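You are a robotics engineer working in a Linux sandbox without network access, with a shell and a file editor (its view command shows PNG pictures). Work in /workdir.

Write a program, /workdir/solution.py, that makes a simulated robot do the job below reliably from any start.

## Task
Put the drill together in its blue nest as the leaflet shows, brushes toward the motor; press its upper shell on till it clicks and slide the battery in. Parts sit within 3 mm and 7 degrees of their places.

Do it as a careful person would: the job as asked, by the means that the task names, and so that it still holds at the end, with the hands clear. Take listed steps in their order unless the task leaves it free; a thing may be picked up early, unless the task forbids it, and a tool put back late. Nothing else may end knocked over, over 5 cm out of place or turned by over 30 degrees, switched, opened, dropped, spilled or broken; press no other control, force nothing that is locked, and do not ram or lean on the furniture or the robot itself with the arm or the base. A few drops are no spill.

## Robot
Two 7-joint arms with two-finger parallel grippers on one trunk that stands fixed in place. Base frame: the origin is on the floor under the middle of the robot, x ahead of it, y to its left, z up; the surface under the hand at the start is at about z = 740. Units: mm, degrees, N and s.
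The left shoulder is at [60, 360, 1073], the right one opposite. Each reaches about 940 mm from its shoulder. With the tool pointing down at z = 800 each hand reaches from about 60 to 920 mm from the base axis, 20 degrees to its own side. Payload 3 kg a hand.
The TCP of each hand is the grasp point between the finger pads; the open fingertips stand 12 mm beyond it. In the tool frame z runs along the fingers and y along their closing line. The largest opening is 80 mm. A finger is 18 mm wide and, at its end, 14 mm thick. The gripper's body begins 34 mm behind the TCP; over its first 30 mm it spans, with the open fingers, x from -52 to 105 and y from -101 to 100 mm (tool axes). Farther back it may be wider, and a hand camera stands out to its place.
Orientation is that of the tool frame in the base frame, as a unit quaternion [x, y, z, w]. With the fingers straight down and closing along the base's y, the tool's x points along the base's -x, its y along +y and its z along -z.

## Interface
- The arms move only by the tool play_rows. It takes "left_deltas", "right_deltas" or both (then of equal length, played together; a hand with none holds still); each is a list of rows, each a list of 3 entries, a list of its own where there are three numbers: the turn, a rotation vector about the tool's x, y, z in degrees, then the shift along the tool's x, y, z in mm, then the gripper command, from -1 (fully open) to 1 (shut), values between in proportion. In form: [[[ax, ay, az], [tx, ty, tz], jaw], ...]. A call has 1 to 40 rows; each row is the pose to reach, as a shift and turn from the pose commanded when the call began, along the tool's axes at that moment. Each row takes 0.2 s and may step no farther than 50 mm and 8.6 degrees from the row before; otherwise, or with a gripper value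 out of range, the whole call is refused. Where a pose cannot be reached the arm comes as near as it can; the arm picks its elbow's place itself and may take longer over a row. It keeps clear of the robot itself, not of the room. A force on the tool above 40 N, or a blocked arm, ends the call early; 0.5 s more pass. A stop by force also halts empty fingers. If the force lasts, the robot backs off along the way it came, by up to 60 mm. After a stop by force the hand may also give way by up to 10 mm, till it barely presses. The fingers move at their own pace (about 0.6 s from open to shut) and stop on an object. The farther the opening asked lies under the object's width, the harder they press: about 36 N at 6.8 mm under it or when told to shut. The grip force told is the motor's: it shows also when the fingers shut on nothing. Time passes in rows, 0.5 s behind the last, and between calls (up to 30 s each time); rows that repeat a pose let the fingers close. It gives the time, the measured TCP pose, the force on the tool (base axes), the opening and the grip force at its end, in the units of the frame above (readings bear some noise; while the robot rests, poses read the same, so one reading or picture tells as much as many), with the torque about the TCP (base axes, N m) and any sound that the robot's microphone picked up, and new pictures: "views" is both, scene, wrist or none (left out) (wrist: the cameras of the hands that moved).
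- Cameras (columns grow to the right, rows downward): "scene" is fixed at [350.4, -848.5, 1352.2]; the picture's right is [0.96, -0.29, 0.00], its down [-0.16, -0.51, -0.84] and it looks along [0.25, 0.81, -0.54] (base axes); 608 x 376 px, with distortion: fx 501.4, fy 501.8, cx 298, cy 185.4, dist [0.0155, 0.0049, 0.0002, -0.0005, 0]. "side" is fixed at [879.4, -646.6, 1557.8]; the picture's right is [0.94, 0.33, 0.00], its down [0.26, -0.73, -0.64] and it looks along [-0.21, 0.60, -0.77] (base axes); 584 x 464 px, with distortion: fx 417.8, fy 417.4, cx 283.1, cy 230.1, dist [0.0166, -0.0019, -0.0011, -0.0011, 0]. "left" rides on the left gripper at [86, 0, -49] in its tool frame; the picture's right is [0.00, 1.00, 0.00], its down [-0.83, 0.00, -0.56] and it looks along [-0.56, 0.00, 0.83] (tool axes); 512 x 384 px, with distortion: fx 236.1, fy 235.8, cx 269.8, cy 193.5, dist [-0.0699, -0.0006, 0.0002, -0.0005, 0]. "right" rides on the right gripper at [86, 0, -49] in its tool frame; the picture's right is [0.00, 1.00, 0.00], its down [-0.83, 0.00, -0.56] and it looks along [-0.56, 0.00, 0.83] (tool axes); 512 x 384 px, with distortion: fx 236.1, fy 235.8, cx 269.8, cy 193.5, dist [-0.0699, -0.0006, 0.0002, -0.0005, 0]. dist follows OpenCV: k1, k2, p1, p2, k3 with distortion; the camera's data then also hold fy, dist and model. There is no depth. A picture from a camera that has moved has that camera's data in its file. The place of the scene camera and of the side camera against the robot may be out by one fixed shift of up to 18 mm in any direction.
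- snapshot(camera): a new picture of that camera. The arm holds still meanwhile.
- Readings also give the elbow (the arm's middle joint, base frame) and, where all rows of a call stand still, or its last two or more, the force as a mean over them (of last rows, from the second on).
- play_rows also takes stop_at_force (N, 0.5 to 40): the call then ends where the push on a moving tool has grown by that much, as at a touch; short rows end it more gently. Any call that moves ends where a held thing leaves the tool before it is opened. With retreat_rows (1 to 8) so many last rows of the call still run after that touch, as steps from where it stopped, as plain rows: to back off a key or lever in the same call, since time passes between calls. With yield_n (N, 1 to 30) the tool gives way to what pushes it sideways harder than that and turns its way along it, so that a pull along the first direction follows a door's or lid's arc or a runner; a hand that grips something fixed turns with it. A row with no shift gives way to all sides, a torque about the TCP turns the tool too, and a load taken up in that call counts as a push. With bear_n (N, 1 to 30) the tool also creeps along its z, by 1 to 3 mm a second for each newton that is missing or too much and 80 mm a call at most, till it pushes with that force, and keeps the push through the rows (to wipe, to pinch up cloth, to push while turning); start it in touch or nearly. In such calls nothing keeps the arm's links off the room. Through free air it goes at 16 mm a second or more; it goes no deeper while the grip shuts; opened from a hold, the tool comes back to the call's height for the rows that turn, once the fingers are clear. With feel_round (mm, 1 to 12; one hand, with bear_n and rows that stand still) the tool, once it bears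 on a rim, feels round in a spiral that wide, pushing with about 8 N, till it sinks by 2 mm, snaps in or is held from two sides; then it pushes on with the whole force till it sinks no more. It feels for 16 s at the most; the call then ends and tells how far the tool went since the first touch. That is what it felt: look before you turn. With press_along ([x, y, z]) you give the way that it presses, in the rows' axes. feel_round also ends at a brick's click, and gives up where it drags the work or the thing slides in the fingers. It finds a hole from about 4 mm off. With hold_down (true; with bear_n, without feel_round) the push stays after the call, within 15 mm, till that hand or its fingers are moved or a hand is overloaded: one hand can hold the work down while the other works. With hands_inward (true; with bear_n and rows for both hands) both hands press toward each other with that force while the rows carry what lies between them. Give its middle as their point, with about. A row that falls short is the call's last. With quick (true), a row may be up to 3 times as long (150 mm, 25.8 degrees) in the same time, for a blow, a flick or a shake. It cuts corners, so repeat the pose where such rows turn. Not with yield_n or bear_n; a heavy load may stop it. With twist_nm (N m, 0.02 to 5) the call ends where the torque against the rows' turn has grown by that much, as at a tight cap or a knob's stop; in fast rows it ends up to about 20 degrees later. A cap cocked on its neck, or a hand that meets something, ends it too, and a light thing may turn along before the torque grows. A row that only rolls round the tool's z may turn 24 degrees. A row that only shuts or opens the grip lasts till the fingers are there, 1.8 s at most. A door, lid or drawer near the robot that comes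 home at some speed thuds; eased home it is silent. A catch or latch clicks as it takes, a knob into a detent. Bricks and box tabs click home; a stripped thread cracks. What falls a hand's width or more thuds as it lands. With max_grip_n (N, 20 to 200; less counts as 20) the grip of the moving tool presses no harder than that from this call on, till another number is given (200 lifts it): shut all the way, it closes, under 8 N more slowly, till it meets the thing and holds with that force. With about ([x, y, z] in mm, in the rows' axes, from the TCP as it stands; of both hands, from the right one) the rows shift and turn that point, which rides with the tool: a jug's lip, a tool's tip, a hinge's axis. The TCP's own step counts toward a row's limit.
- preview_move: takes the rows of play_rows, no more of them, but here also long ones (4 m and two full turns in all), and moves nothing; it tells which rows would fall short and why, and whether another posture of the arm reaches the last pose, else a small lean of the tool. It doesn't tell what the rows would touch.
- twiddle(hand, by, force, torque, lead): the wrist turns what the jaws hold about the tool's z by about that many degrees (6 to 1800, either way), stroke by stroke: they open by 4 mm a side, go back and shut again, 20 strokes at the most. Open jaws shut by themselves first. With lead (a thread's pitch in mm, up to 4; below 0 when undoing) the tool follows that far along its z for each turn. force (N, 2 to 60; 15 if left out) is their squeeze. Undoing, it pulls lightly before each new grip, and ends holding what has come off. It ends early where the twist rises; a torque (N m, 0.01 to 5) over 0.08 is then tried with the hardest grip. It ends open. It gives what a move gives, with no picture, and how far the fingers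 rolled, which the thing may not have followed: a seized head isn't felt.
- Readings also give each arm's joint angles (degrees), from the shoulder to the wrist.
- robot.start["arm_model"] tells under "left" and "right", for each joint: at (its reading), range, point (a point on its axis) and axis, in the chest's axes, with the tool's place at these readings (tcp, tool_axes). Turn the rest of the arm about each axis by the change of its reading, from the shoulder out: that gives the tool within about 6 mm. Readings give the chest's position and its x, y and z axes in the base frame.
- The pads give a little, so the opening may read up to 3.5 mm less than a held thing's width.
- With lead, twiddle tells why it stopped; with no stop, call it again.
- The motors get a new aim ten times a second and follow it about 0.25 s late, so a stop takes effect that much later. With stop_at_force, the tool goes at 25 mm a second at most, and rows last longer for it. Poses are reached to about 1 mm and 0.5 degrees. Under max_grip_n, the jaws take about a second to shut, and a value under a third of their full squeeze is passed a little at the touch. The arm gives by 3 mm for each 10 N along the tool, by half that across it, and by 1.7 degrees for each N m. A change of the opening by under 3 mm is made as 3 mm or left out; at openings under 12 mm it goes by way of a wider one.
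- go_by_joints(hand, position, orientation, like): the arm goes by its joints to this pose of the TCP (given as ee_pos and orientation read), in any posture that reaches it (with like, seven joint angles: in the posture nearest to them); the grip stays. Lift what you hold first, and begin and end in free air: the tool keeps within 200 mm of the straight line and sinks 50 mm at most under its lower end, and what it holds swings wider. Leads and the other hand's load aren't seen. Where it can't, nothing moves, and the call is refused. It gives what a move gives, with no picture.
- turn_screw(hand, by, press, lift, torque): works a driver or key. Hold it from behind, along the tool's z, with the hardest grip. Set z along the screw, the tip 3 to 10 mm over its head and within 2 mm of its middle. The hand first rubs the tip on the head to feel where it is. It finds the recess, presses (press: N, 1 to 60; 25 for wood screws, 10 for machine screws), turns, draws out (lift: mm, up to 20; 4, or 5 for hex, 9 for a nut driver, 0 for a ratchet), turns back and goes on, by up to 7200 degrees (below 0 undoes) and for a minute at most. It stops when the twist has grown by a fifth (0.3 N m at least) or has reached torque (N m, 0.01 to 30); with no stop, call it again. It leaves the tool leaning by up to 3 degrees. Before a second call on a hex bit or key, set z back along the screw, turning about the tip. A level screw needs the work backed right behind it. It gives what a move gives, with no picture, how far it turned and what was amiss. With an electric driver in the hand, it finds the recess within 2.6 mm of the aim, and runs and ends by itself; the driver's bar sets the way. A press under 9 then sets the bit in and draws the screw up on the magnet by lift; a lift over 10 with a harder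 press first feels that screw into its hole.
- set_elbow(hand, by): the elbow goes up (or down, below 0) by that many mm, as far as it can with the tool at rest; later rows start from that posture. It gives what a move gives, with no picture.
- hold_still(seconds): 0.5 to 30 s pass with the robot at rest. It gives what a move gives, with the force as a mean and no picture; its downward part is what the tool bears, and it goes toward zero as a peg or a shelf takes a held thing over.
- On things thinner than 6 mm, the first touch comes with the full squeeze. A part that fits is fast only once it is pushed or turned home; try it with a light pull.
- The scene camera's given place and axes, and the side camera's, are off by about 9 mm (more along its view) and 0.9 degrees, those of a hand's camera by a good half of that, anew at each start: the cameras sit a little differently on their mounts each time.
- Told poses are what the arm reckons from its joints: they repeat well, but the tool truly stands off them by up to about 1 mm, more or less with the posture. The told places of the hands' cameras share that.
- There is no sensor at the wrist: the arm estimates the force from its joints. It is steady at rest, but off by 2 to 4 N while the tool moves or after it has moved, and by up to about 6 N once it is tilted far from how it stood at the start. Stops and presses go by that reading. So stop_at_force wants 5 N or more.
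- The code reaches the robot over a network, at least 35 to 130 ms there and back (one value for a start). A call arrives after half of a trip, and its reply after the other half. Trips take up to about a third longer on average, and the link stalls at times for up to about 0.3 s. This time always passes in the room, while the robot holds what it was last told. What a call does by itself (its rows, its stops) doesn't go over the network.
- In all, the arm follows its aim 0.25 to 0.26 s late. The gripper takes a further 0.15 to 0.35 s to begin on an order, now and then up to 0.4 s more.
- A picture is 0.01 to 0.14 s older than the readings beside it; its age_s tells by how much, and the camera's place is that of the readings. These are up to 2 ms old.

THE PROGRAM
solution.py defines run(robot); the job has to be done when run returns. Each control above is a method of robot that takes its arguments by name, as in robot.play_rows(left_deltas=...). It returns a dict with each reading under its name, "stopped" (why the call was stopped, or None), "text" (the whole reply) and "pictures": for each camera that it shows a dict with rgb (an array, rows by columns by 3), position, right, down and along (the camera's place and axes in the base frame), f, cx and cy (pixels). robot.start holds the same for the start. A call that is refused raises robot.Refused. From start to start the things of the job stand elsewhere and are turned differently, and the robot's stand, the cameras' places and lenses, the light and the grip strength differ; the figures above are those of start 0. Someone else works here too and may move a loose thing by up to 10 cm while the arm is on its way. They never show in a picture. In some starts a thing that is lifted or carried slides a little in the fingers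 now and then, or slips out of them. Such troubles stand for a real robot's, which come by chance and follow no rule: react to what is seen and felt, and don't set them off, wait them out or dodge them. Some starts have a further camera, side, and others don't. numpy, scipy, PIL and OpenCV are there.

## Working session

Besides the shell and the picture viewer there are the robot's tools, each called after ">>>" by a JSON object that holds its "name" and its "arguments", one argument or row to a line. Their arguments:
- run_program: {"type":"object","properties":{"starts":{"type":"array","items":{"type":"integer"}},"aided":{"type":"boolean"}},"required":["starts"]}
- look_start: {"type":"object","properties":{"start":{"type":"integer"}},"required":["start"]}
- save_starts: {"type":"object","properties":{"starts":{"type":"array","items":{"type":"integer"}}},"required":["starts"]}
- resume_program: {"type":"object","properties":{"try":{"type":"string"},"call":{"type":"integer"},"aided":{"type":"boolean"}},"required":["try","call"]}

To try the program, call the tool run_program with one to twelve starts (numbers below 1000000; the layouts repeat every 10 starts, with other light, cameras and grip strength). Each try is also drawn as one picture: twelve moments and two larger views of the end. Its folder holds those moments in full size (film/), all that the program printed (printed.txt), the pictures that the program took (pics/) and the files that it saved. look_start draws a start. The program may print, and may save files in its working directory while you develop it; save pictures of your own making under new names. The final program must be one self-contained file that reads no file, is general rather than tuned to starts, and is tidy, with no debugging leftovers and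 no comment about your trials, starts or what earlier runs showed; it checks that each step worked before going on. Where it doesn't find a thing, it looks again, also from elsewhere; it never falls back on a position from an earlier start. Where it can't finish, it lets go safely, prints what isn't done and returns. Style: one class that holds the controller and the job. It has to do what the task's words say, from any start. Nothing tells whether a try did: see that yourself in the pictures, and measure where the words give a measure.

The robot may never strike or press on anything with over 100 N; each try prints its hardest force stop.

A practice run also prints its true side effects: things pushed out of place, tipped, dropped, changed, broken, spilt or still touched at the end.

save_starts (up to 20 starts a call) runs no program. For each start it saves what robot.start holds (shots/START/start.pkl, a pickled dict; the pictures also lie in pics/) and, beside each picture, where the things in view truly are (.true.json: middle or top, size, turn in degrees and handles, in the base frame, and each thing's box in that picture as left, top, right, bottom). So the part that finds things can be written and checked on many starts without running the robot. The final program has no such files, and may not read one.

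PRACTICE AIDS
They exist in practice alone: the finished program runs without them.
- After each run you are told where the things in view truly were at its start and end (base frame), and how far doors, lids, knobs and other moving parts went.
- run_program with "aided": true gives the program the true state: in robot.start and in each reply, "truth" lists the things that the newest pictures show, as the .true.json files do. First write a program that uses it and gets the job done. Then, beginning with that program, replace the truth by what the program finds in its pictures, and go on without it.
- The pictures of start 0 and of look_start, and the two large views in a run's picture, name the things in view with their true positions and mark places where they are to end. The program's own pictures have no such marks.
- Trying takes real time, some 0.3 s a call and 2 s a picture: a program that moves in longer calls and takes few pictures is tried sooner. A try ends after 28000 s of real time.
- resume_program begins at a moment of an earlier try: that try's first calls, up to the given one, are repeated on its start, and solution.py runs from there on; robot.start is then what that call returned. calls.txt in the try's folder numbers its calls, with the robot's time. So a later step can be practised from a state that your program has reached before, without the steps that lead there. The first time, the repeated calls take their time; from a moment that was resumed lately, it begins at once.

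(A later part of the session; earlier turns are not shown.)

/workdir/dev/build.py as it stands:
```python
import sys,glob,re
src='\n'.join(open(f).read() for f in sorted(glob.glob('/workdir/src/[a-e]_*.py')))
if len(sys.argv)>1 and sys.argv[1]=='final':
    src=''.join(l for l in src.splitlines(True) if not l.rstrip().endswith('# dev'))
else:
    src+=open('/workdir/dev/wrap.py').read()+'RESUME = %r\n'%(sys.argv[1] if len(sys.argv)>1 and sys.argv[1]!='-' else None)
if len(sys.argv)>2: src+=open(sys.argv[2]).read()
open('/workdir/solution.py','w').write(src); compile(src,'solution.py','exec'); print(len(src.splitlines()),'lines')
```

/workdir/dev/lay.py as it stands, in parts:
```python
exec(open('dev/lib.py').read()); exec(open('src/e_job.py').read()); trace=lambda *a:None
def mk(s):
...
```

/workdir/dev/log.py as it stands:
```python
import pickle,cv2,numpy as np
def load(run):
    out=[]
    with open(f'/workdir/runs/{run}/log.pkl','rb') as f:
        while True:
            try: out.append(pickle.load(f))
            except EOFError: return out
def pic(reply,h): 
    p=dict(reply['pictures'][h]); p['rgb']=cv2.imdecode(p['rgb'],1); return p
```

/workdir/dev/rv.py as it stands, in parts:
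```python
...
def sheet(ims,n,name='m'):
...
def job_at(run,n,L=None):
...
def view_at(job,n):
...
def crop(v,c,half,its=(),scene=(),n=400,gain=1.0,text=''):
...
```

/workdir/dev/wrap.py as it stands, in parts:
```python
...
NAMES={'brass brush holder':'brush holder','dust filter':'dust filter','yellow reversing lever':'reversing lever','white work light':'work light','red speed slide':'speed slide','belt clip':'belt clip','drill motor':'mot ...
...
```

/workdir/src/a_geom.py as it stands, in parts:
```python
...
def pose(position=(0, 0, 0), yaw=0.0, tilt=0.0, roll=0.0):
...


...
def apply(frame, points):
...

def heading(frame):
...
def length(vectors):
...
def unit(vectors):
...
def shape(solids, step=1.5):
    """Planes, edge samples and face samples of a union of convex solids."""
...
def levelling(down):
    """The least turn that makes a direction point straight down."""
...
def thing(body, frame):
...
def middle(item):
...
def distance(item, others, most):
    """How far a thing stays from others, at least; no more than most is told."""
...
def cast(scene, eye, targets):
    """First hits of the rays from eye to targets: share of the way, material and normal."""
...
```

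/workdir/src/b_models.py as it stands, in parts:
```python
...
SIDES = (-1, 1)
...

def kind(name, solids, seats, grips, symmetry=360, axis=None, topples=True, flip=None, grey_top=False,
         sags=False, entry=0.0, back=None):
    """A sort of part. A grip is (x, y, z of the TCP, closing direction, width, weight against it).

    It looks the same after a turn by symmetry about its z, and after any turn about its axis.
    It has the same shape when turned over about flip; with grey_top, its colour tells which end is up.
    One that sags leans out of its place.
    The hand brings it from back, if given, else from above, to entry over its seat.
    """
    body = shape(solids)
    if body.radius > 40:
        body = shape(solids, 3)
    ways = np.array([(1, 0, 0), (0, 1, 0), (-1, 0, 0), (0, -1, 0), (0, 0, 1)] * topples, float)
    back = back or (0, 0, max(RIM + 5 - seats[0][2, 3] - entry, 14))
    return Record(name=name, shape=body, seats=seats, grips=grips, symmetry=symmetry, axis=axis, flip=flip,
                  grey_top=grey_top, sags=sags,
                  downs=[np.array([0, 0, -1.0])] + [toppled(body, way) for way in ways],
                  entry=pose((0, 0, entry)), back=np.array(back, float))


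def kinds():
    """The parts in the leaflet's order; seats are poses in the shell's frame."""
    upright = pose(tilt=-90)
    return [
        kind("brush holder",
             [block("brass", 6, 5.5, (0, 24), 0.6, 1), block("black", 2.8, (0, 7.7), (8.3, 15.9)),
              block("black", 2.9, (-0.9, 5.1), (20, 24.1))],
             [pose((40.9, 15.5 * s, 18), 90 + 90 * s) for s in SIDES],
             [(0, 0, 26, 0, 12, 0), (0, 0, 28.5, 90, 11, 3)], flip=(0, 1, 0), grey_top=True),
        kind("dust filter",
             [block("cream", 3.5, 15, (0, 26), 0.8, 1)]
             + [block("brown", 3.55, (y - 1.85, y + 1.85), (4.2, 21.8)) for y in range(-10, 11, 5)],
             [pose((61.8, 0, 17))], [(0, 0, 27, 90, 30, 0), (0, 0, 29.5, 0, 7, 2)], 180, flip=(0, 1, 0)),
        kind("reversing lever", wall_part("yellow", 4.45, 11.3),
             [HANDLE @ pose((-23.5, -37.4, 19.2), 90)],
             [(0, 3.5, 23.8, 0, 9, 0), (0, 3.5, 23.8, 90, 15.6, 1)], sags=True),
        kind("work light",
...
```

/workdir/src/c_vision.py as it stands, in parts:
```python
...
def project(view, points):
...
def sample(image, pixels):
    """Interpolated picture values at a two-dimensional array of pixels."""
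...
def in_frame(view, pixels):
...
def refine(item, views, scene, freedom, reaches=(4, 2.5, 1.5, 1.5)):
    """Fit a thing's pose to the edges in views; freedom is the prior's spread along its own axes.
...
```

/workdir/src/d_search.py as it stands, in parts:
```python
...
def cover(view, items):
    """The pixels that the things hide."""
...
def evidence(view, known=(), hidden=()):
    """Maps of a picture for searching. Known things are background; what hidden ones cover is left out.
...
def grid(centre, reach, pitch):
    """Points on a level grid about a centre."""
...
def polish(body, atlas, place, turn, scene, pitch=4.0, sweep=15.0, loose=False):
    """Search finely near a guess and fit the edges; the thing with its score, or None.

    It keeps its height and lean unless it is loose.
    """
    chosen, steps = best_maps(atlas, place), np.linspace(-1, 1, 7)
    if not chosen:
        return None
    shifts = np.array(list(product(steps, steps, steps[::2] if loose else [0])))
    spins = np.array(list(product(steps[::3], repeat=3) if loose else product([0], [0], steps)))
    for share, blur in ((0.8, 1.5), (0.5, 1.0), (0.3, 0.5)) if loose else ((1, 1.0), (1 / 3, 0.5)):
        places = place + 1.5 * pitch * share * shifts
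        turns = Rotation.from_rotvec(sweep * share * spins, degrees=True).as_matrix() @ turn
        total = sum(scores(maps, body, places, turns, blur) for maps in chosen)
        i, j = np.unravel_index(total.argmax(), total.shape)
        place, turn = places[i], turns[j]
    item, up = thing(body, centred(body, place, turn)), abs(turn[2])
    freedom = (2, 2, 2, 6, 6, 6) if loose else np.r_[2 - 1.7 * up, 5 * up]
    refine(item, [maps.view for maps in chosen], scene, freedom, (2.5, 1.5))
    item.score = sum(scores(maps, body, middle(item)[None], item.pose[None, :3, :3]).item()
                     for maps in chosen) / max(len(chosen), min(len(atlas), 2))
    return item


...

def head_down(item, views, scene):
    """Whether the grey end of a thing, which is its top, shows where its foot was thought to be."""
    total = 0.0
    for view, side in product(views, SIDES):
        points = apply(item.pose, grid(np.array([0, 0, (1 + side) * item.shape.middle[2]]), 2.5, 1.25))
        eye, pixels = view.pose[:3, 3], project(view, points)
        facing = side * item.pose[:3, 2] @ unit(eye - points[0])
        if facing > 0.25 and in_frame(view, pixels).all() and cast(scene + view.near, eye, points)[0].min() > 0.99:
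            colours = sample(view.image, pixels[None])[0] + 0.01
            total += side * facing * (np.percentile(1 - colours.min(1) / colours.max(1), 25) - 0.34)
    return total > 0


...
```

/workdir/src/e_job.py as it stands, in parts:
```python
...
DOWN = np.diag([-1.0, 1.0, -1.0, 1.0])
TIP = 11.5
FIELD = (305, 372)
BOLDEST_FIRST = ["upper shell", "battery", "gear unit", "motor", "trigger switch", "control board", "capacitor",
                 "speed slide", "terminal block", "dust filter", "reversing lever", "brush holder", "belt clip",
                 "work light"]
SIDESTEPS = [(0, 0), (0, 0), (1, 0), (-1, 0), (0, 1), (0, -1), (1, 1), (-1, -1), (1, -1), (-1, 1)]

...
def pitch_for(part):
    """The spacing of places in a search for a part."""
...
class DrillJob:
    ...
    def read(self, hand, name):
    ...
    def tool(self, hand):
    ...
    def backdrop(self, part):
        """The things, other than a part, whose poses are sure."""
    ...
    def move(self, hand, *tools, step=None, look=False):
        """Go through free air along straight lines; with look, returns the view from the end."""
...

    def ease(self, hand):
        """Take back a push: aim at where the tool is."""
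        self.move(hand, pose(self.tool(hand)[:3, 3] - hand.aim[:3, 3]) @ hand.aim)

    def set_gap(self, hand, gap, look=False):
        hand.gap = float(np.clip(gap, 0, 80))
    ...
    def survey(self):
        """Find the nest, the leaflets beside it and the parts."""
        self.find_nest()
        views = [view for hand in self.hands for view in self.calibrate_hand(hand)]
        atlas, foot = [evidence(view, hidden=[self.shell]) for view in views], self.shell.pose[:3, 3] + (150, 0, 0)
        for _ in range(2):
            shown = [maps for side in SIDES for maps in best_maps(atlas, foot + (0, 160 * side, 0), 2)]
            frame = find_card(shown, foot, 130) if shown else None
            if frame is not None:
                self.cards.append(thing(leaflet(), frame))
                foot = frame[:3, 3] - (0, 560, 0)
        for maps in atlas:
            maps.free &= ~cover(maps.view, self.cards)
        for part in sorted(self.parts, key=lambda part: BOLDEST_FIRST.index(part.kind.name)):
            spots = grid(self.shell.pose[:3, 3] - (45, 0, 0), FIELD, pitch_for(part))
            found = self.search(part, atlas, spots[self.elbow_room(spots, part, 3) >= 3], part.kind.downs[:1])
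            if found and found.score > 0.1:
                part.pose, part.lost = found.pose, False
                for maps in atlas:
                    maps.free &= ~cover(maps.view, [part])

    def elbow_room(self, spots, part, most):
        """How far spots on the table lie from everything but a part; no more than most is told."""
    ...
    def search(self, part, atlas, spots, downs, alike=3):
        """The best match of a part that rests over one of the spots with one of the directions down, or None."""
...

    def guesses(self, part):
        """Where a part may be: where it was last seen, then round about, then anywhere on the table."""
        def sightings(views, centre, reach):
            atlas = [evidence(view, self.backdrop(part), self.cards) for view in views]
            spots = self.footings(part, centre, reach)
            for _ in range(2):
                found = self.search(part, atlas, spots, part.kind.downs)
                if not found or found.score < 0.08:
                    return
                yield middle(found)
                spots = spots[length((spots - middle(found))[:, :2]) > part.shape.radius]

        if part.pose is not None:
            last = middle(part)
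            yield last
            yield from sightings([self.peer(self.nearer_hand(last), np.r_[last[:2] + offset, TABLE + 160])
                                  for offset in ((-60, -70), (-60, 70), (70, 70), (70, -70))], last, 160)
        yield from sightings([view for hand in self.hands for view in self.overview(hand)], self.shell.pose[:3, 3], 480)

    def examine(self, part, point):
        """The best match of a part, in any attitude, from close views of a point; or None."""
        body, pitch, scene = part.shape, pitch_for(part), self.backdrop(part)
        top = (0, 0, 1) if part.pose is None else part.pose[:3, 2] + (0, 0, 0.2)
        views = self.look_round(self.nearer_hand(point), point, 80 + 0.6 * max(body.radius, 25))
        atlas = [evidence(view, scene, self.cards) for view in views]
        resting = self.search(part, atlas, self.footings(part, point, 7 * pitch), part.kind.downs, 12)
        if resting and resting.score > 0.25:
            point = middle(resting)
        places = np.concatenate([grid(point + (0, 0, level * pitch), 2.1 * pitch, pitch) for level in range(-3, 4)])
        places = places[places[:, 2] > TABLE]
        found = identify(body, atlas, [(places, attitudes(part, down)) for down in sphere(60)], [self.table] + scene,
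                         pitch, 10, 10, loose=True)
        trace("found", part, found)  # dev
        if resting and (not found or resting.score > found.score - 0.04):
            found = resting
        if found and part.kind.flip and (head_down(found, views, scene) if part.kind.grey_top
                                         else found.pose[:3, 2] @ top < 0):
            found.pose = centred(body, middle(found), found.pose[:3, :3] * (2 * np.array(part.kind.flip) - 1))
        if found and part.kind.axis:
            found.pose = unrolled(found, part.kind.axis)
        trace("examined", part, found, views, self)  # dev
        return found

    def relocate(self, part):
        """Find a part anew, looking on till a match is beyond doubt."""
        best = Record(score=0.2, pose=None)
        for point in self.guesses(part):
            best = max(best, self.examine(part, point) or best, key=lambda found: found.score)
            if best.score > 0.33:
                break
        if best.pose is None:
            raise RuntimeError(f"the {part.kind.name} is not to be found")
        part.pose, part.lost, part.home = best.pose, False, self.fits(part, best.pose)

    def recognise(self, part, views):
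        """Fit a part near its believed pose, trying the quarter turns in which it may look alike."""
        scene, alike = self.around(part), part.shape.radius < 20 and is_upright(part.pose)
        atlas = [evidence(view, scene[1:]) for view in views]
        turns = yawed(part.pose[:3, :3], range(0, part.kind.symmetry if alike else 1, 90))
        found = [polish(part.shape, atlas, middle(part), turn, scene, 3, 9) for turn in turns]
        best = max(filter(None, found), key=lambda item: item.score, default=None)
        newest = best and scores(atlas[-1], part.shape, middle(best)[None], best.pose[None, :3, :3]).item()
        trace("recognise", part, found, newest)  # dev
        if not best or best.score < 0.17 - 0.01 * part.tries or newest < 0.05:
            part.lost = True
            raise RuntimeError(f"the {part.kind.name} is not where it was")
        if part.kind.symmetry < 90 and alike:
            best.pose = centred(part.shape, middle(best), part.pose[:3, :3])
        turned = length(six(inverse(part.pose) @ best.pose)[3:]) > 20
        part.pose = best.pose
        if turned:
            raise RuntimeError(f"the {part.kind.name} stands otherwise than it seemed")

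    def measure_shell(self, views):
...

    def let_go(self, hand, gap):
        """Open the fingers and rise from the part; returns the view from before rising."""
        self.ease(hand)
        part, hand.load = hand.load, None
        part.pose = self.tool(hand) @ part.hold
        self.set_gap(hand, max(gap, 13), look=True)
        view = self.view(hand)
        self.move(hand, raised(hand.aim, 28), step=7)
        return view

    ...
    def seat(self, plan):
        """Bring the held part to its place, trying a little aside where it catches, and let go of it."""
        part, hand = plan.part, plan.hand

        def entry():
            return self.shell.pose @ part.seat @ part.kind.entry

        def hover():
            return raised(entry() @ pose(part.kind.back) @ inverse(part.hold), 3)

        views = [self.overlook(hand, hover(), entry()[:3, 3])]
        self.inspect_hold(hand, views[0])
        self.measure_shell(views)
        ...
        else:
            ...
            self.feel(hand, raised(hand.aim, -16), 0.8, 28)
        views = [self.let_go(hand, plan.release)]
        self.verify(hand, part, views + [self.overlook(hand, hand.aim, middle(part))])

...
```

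View /workdir/pics/m.png

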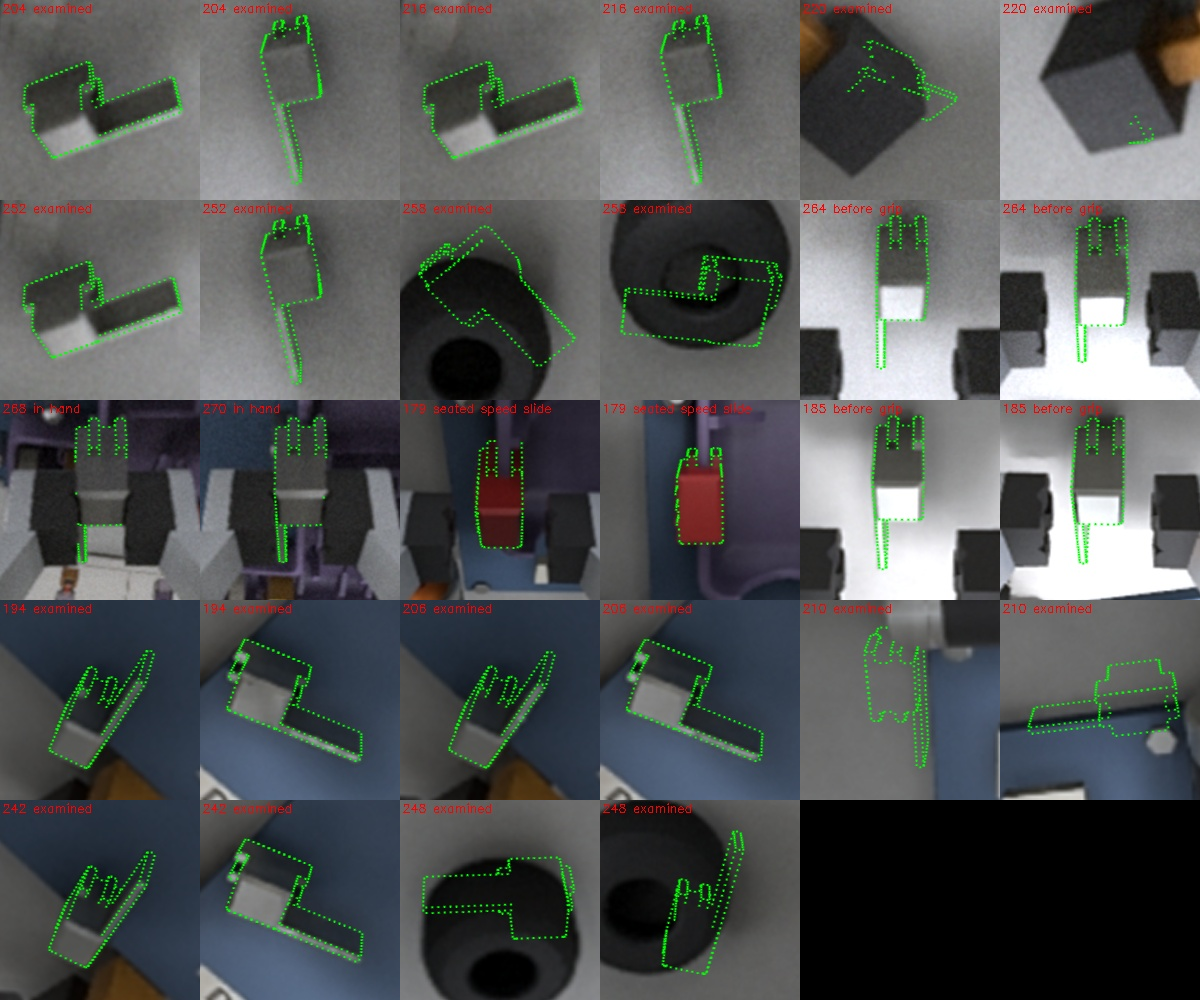

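```bash
cd /workdir && export OMP_NUM_THREADS=1 OPENBLAS_NUM_THREADS=1 && grep -n "def heading\|def levelling\|def centred" -A6 src/a_geom.py | head -40; cat > dev/t30.py <<'E'
# score and edge support of logged examinations
exec(open('/workdir/dev/rv.py').read())
import re
trace=lambda *a:None
def cases(lo):
  for f in sorted(glob.glob('/workdir/runs/0*/trace.txt')):
    run=f.split('/')[-2]
    if int(run[:3])<lo or not glob.glob(f'/workdir/runs/{run}/state_*.pkl'): continue
    ms=list(re.finditer(r'#(\d+) EXAMINED (.*?) \[(.*?)\] up \[(.*?)\] yaw (\S+) score (\S+) truth (.*) cpu',open(f).read()))
    if not ms: continue
    L=log.load(run)
    for m in ms:
        n=int(m[1]); c=np.array(m[3].split(),float); up=unit(np.array(m[4].split(),float)); t=eval(m[7])
        try: job=job_at(run,n,L)
        except Exception as e: continue
        ns=[e[0] for e in L if e[0]<=n and e[3].get('pictures')][-3:]
        part=[p for p in job.parts if p.kind.name==m[2] and not p.home]
        if not part: continue
        part=part[0]; R=levelling(-up); T=pose(); T[:3,:3]=R; R=pose(yaw=float(m[5])-heading(T))[:3,:3]@R
        ok=any(length(c-x[0])<5 for x in t) if t else None
        yield run,n,job,part,[view_at(job,k) for k in ns],c,R,ok,float(m[6]),t
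if __name__=='__main__':
  for run,n,job,part,views,c,R,ok,s,t in cases(int(sys.argv[1])):
    scene=job.backdrop(part); atlas=[evidence(v,scene,job.cards) for v in views]
    it=polish(part.shape,atlas,c,R,[job.table]+scene,1,3)
    sup=refine(it,views,[job.table]+scene,np.zeros(6),(1.5,))[0]
    print(run,n,part.kind.name,ok,'logged',s,'score %.2f support %.2f'%(it.score,sup),'head_down',part.kind.grey_top and head_down(it,views,scene),'upz %.0f'%it.pose[2,2],[x[2] for x in t],flush=True)
E
python3 dev/t30.py 24
```

```text
56:def heading(frame):
57-    return np.degrees(np.arctan2(frame[1, 0], frame[0, 0]))
58-
59-
60-def wrap(angle):
61-    return (angle + 180) % 360 - 180
62-
--
169:def levelling(down):
170-    """The least turn that makes a direction point straight down."""
171-    return Rotation.align_vectors([[0, 0, -1]], [down])[0].as_matrix()
172-
173-
174:def centred(body, place, turn):
175-    frame = np.eye(4)
176-    frame[:3, :3], frame[:3, 3] = turn, place - turn @ body.middle
177-    return frame
178-
179-
180-def standing(body, spot, turn):
026_start20 74 brush holder True logged 0.79 score 0.78 support 0.80 head_down False upz 1 [0]
026_start20 264 gear unit True logged 0.48 score 0.42 support 0.50 head_down False upz 1 [0]
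026_start20 355 trigger switch True logged 0.62 score 0.63 support 0.60 head_down False upz -1 [0]
026_start20 373 trigger switch True logged 0.39 score 0.15 support 0.11 head_down False upz -0 [90]
026_start20 386 trigger switch True logged 0.41 score 0.06 support 0.08 head_down False upz 0 [90]
026_start20 409 trigger switch True logged 0.39 score 0.39 support 0.46 head_down False upz 1 [180]
026_start20 480 battery True logged 0.76 score 0.76 support 0.70 head_down False upz 1 [0]
026_start28 106 brush holder False logged 0.11 score 0.09 support 0.22 head_down False upz -0 [0]
026_start28 110 brush holder False logged 0.13 score 0.12 support 0.43 head_down False upz -0 [0]
026_start28 142 brush holder False logged 0.11 score 0.06 support 0.18 head_down False upz -0 [0]
026_start28 146 brush holder False logged 0.06 score 0.05 support 0.31 head_down False upz 0 [0]
026_start28 178 brush holder False logged 0.11 score 0.10 support 0.12 head_down False upz 1 [0]
026_start28 184 brush holder True logged 0.37 score 0.38 support 0.75 head_down False upz 1 [0]
026_start28 194 brush holder True logged 0.41 score 0.40 support 0.73 head_down False upz -1 [0]
026_start28 200 brush holder True logged 0.76 score 0.40 support 0.73 head_down False upz 1 [0]
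026_start28 222 brush holder True logged 0.77 score 0.41 support 0.79 head_down False upz 1 [0]
026_start28 260 dust filter True logged 0.58 score 0.59 support 0.66 head_down False upz 1 [0]
026_start28 499 reversing lever False logged 0.33 score 0.35 support 0.35 head_down False upz 1 [0]
026_start28 530 reversing lever True logged 0.35 score 0.36 support 0.45 head_down False upz 0 [90]
029_start31 76 brush holder True logged 0.72 score 0.72 support 0.69 head_down False upz 1 [0]
029_start31 220 gear unit True logged 0.43 score 0.43 support 0.57 head_down False upz 1 [164]
030_start34 58 brush holder True logged 0.76 score 0.77 support 0.83 head_down False upz -1 [0]
030_start34 64 brush holder True logged 0.73 score 0.71 support 0.73 head_down False upz 1 [0]
030_start34 135 reversing lever True logged 0.68 score 0.68 support 0.50 head_down False upz 1 [0]
030_start34 321 capacitor True logged 0.79 score 0.79 support 0.59 head_down False upz 0 [90]
030_start34 336 capacitor True logged 0.78 score 0.72 support 0.55 head_down False upz 0 [90]
030_start34 356 capacitor True logged 0.52 score 0.53 support 0.64 head_down False upz 1 [0]
030_start35 194 belt clip True logged 0.31 score 0.32 support 0.52 head_down False upz 1 [0]
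030_start35 206 belt clip True logged 0.32 score 0.33 support 0.52 head_down False upz 1 [0]
030_start35 210 belt clip False logged 0.02 score 0.01 support 0.05 head_down False upz -1 [0]
030_start35 242 belt clip True logged 0.31 score 0.32 support 0.56 head_down False upz 1 [0]
030_start35 248 belt clip False logged 0.25 score 0.25 support 0.12 head_down False upz 1 [0]
030_start36 204 belt clip True logged 0.22 score 0.22 support 0.35 head_down False upz 1 [0]
030_start36 216 belt clip True logged 0.27 score 0.28 support 0.43 head_down False upz 1 [0]
030_start36 220 belt clip False logged 0.12 score 0.12 support 0.17 head_down False upz -0 [0]
030_start36 252 belt clip True logged 0.24 score 0.25 support 0.39 head_down False upz 1 [0]
030_start36 258 belt clip False logged 0.24 score 0.24 support 0.16 head_down False upz 0 [0]
030_start37 224 motor True logged 0.5 score 0.50 support 0.60 head_down False upz 1 [139]
030_start38 305 trigger switch True logged 0.66 score 0.66 support 0.60 head_down False upz 1 [0]
030_start39 97 brush holder False logged 0.33 score 0.33 support 0.22 head_down False upz -1 [0]
030_start39 109 brush holder False logged 0.3 score 0.30 support 0.34 head_down False upz -1 [0]
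030_start39 141 brush holder True logged 0.42 score 0.45 support 0.74 head_down False upz 1 [0]
030_start39 244 reversing lever True logged 0.75 score 0.74 support 0.53 head_down False upz 1 [0]
030_start39 267 reversing lever True logged 0.73 score 0.73 support 0.50 head_down False upz 1 [0]
030_start39 473 control board True logged 0.78 score 0.02 support 0.09 head_down False upz 0 [90]
030_start39 493 control board True logged 0.66 score 0.65 support 0.78 head_down False upz 1 [0]
030_start39 523 capacitor True logged 0.66 score 0.64 support 0.73 head_down False upz 1 [0]
```

```bash
cd /workdir && export OMP_NUM_THREADS=1 OPENBLAS_NUM_THREADS=1 && cat > /tmp/v.py <<'E'
__name__='x'
exec(open('/workdir/dev/t30.py').read())
import sys
ims=[]
for run,n,job,part,views,c,R,ok,s,t in cases(24):
    if not ok or not part.kind.grey_top: continue
    scene=job.backdrop(part); atlas=[evidence(v,scene,job.cards) for v in views]
    item=polish(part.shape,atlas,c,R,[job.table]+scene,1,3)
    out=[]
    for view, side in product(views, SIDES):
        points = apply(item.pose, grid(np.array([0, 0, (1 + side) * item.shape.middle[2]]), 2.5, 1.25))
        eye, pixels = view.pose[:3, 3], project(view, points)
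        facing = side * item.pose[:3, 2] @ unit(eye - points[0])
        if facing > 0.25:
            colours = sample(view.image, pixels[None])[0] + 0.01
            out.append('%d f%.2f vis%d sat%.2f'%(side,facing,in_frame(view, pixels).all() and cast(scene + view.near, eye, points)[0].min() > 0.99,np.percentile(1 - colours.min(1) / colours.max(1), 25)))
    print(run,n,part.kind.name[:5],'upz %.0f'%item.pose[2,2],out)
    if run=='030_start34' and n<70: ims+=[crop(v,c,22,[item],n=300,text=n) for v in views]
sheet(ims,3)
E
python3 /tmp/v.py
```

```text
026_start20 74 brush upz 1 ['1 f0.73 vis1 sat0.18', '1 f0.62 vis1 sat0.32', '1 f0.76 vis1 sat0.37']
026_start28 184 brush upz 1 ['1 f0.89 vis0 sat0.24', '1 f0.62 vis0 sat0.36', '1 f0.83 vis0 sat0.25']
026_start28 194 brush upz -1 ['-1 f0.91 vis0 sat0.30', '-1 f0.61 vis0 sat0.19', '-1 f0.80 vis0 sat0.21']
026_start28 200 brush upz 1 ['1 f0.81 vis0 sat0.24', '1 f0.80 vis0 sat0.29', '1 f0.92 vis0 sat0.10']
026_start28 222 brush upz 1 ['1 f0.63 vis0 sat0.32', '1 f0.89 vis0 sat0.15', '1 f0.79 vis0 sat0.32']
029_start31 76 brush upz 1 ['1 f0.75 vis1 sat0.12', '1 f0.57 vis1 sat0.35', '1 f0.81 vis1 sat0.27']
030_start34 58 brush upz -1 ['-1 f0.76 vis1 sat0.36', '-1 f0.60 vis1 sat0.35', '-1 f0.76 vis1 sat0.35']
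030_start34 64 brush upz 1 ['1 f0.80 vis1 sat0.28', '1 f0.81 vis1 sat0.19', '1 f0.91 vis1 sat0.19']
030_start34 321 capac upz 0 ['1 f0.55 vis1 sat0.03', '-1 f0.34 vis1 sat0.43']
030_start34 336 capac upz 0 ['1 f0.33 vis1 sat0.03', '-1 f0.29 vis1 sat0.21']
030_start34 356 capac upz 1 ['1 f0.76 vis1 sat0.03', '1 f0.80 vis1 sat0.01', '1 f0.81 vis1 sat0.03']
030_start39 141 brush upz 1 ['1 f0.81 vis1 sat0.27', '1 f0.72 vis1 sat0.19', '1 f0.93 vis1 sat0.11']
030_start39 523 capac upz 1 ['1 f0.71 vis1 sat0.11', '1 f0.85 vis1 sat0.04', '1 f0.71 vis1 sat0.01']
```

View /workdir/pics/m.png

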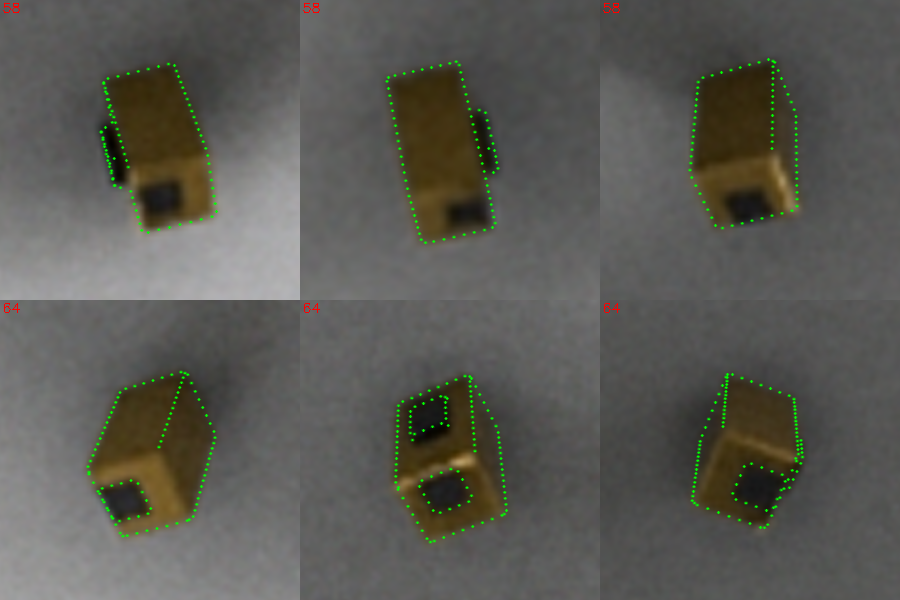

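```bash
cd /workdir && cp -r src /tmp/src_v5 && python3 - <<'E'
import re
def sub(f,a,b,n=1):
    s=open(f).read(); assert s.count(a)>=1,(f,a); open(f,'w').write(s.replace(a,b) if n==0 else s.replace(a,b,n))
J='src/e_job.py'; D='src/d_search.py'; M='src/b_models.py'
sub(J,'''BOLDEST_FIRST = ["upper shell", "battery", "gear unit", "motor", "trigger switch", "control board", "capacitor",
                 "speed slide", "terminal block", "dust filter", "reversing lever", "brush holder", "belt clip",
                 "work light"]
''','')
sub(J,'''        for part in sorted(self.parts, key=lambda part: BOLDEST_FIRST.index(part.kind.name)):
            spots = grid(self.shell.pose[:3, 3] - (45, 0, 0), FIELD, pitch_for(part))
            found = self.search(part, atlas, spots[self.elbow_room(spots, part, 3) >= 3], part.kind.downs[:1])
            if found and found.score > 0.1:
                part.pose, part.lost = found.pose, False
                for maps in atlas:
                    maps.free &= ~cover(maps.view, [part])
''','''        self.find_parts(atlas)

    def find_parts(self, atlas):
        """Give each part its place, the surest first, so that none takes the place of one that is like it."""
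        claims = [Record(part=part, score=1, pose=None) for part in self.parts]
        while claims:
            claims.sort(key=lambda claim: claim.score)
            claim, part = claims[-1], claims[-1].part
            if claim.score < 0.1:
                return
            if claim.pose is None:
                spots = grid(self.shell.pose[:3, 3] - (45, 0, 0), FIELD, pitch_for(part))
                found = self.search(part, atlas, spots[self.elbow_room(spots, part, 3) >= 3], part.kind.downs[:1])
                claim.score, claim.pose = (found.score, found.pose) if found else (0, None)
                continue
            part.pose, part.lost = claims.pop().pose, False
            for maps in atlas:
                maps.free &= ~cover(maps.view, [part])
            for other in claims:
                if other.pose is not None and (other.score < 0.4
                                               or distance(thing(other.part.shape, other.pose), [part], 5) < 5):
                    other.pose = None
''')
sub(J,'''            atlas = [evidence(view, self.backdrop(part), self.cards) for view in views]
''','''            atlas = self.atlas_for(part, views)
''')
sub(J,'''        atlas = [evidence(view, scene, self.cards) for view in views]
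        resting''','''        atlas = self.atlas_for(part, views)
        resting''')
sub(J,'''    def guesses(self, part):''','''    def atlas_for(self, part, views):
        """Maps for a search after one part, in which its twin and the printed ones are left out."""
        known = self.backdrop(part)
        return [evidence(view, known, self.cards + [item for item in known if item.shape is part.shape])
                for view in views]

    def guesses(self, part):''')
sub(J,'''        best = Record(score=0.2, pose=None)
        for point in self.guesses(part):
            best = max(best, self.examine(part, point) or best, key=lambda found: found.score)
            if best.score > 0.33:
                break
''','''        best = Record(score=0.22, support=0.22, pose=None)
        for point in self.guesses(part):
            best = max(best, self.examine(part, point) or best, key=merit)
            if merit(best) > 0.38:
                break
''')
sub(J,'''(head_down(found, views, scene) if part.kind.grey_top
''','''(head_down(found, views, scene, part.kind.grey_top) if part.kind.grey_top
''')
sub(J,'newest < 0.05','newest < 0.03')
sub(J,'''        if turned:
            raise''','''        if turned:
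            part.lost = len(part.failed) > 1
            raise''')
sub(J,'''    def ease(self, hand):
        """Take back a push: aim at where the tool is."""
        self.move(hand, pose(self.tool(hand)[:3, 3] - hand.aim[:3, 3]) @ hand.aim)

''','')
sub(J,'''    def let_go(self, hand, gap):
        """Open the fingers and rise from the part; returns the view from before rising."""
        self.ease(hand)
''','''    def let_go(self, hand, gap, way=UP):
        """Take back the push along a way, open the fingers and rise; returns the view from before rising."""
        self.move(hand, pose(way * ((self.tool(hand) - hand.aim)[:3, 3] @ way)) @ hand.aim)
''')
sub(J,'''[self.let_go(hand, plan.release)]''','''[self.let_go(hand, plan.release, entry()[:3, :3] @ unit(part.kind.back))]''')
sub(J,'TIP = 11.5\n','UP = np.array([0, 0, 1.0])\nTIP = 11.5\n')
sub(D,'''    refine(item, [maps.view for maps in chosen], scene, freedom, (2.5, 1.5))
''','''    item.support, _ = refine(item, [maps.view for maps in chosen], scene, freedom, (2.5, 1.5))
''')
sub(D,'''def head_down(item, views, scene):
    """Whether the grey end of a thing, which is its top, shows where its foot was thought to be."""''','''def merit(item):
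    """How far colours and outline both bear a match out."""
    return np.sqrt(max(item.score, 0) * item.support)


def head_down(item, views, scene, limit):
    """Whether a thing's top, whose saturation is under the limit, shows where its foot was thought to be."""''')
sub(D,'25) - 0.34)','25) - limit)')
sub(M,'flip=None, grey_top=False,','flip=None, grey_top=None,')
sub(M,'''It has the same shape when turned over about flip; with grey_top, its colour tells which end is up.''','''It has the same shape when turned over about flip; then a saturation under grey_top may tell its top.''')
sub(M,'''(0, 0, 28.5, 90, 11, 3)], flip=(0, 1, 0), grey_top=True)''','''(0, 0, 28.5, 90, 11, 3)], flip=(0, 1, 0), grey_top=0.48)''')
sub(M,'''flip=(0, 1, 0), grey_top=True)''','''flip=(0, 1, 0), grey_top=0.2)''')
E
grep -n "ease(" src/*.py; cat > dev/t31.py <<'E'
# the survey's part search on logged runs
exec(open('/workdir/dev/rv.py').read())
import re
calls=[0]
def trace(*a): calls[0]+=1
for run in sys.argv[1:]:
    L=log.load(run); txt=open(f'/workdir/runs/{run}/trace.txt').read()
    n1,n2=[int(x) for x in re.findall(r'#(\d+) calib',txt)[-2:]]
    job=job_at(run,n2+1,L); P=[e[0] for e in L if e[3].get('pictures')]
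    views=[view_at(job,k) for k in [p for p in P if p<=n1][-6:]+[p for p in P if p<=n2][-6:]]
    for p in job.parts: p.pose,p.lost=None,True
    atlas=[evidence(v,hidden=[job.shell]) for v in views]
    for m in atlas: m.free&=~cover(m.view,job.cards)
    t0=time.process_time(); calls[0]=0; job.find_parts(atlas)
    T={}
    for e in L:
        if e[0]<=n2:
            for t in e[3].get('truth') or []: T[(t['name'],tuple(t['centre']))]=t
    bad=[]
    for p in job.parts:
        c=[t for t in T.values() if NAMES.get(t['name'])==p.kind.name]
        if p.pose is None: bad.append(p.kind.name+' missing'); continue
        t=min(c,key=lambda t:length(middle(p)-t['centre'])); s=p.kind.symmetry
        d,y=length(middle(p)-t['centre']),(heading(p.pose)-t['yaw']+s/2)%s-s/2
        if d>3.5 or abs(y)>12: bad.append('%s %.0fmm %.0fdeg'%(p.kind.name,d,y))
    print(run,'searches',calls[0],'cpu %.0f'%(time.process_time()-t0),bad,flush=True)
E
export OMP_NUM_THREADS=1 OPENBLAS_NUM_THREADS=1; (python3 dev/t31.py 030_start39 030_start38 030_start37 030_start36 030_start35 > /tmp/a.txt 2>&1 &  python3 dev/t31.py 030_start34 029_start33 029_start32 029_start31 029_start30 > /tmp/b.txt 2>&1; wait); cat /tmp/a.txt /tmp/b.txt
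```

```text
Still running in the background as job /tmp/bash_jobs.1000/b09ff5fb88c1 (pid 30861).
```

```bash
cat /tmp/bash_jobs.1000/b09ff5fb88c1/stdout /tmp/bash_jobs.1000/b09ff5fb88c1/stderr
```

```text
030_start39 searches 23 cpu 148 ['brush holder 2mm 176deg']
030_start38 searches 20 cpu 128 []
030_start37 searches 19 cpu 146 []
030_start36 searches 20 cpu 149 []
030_start35 searches 18 cpu 113 ['work light 2mm -175deg']
030_start34 searches 18 cpu 121 []
029_start33 searches 21 cpu 129 ['brush holder 2mm 87deg', 'brush holder 2mm 86deg']
029_start32 searches 19 cpu 136 []
029_start31 searches 19 cpu 128 []
029_start30 searches 20 cpu 134 ['brush holder 3mm 92deg', 'brush holder 2mm -85deg']
```

```bash
cd /workdir && python3 dev/build.py && rm -rf runs/028_* && for r in runs/0[01]*; do rm -rf $r/pics; done; du -sh runs
```

```text
1909 lines
6.2G	runs
```

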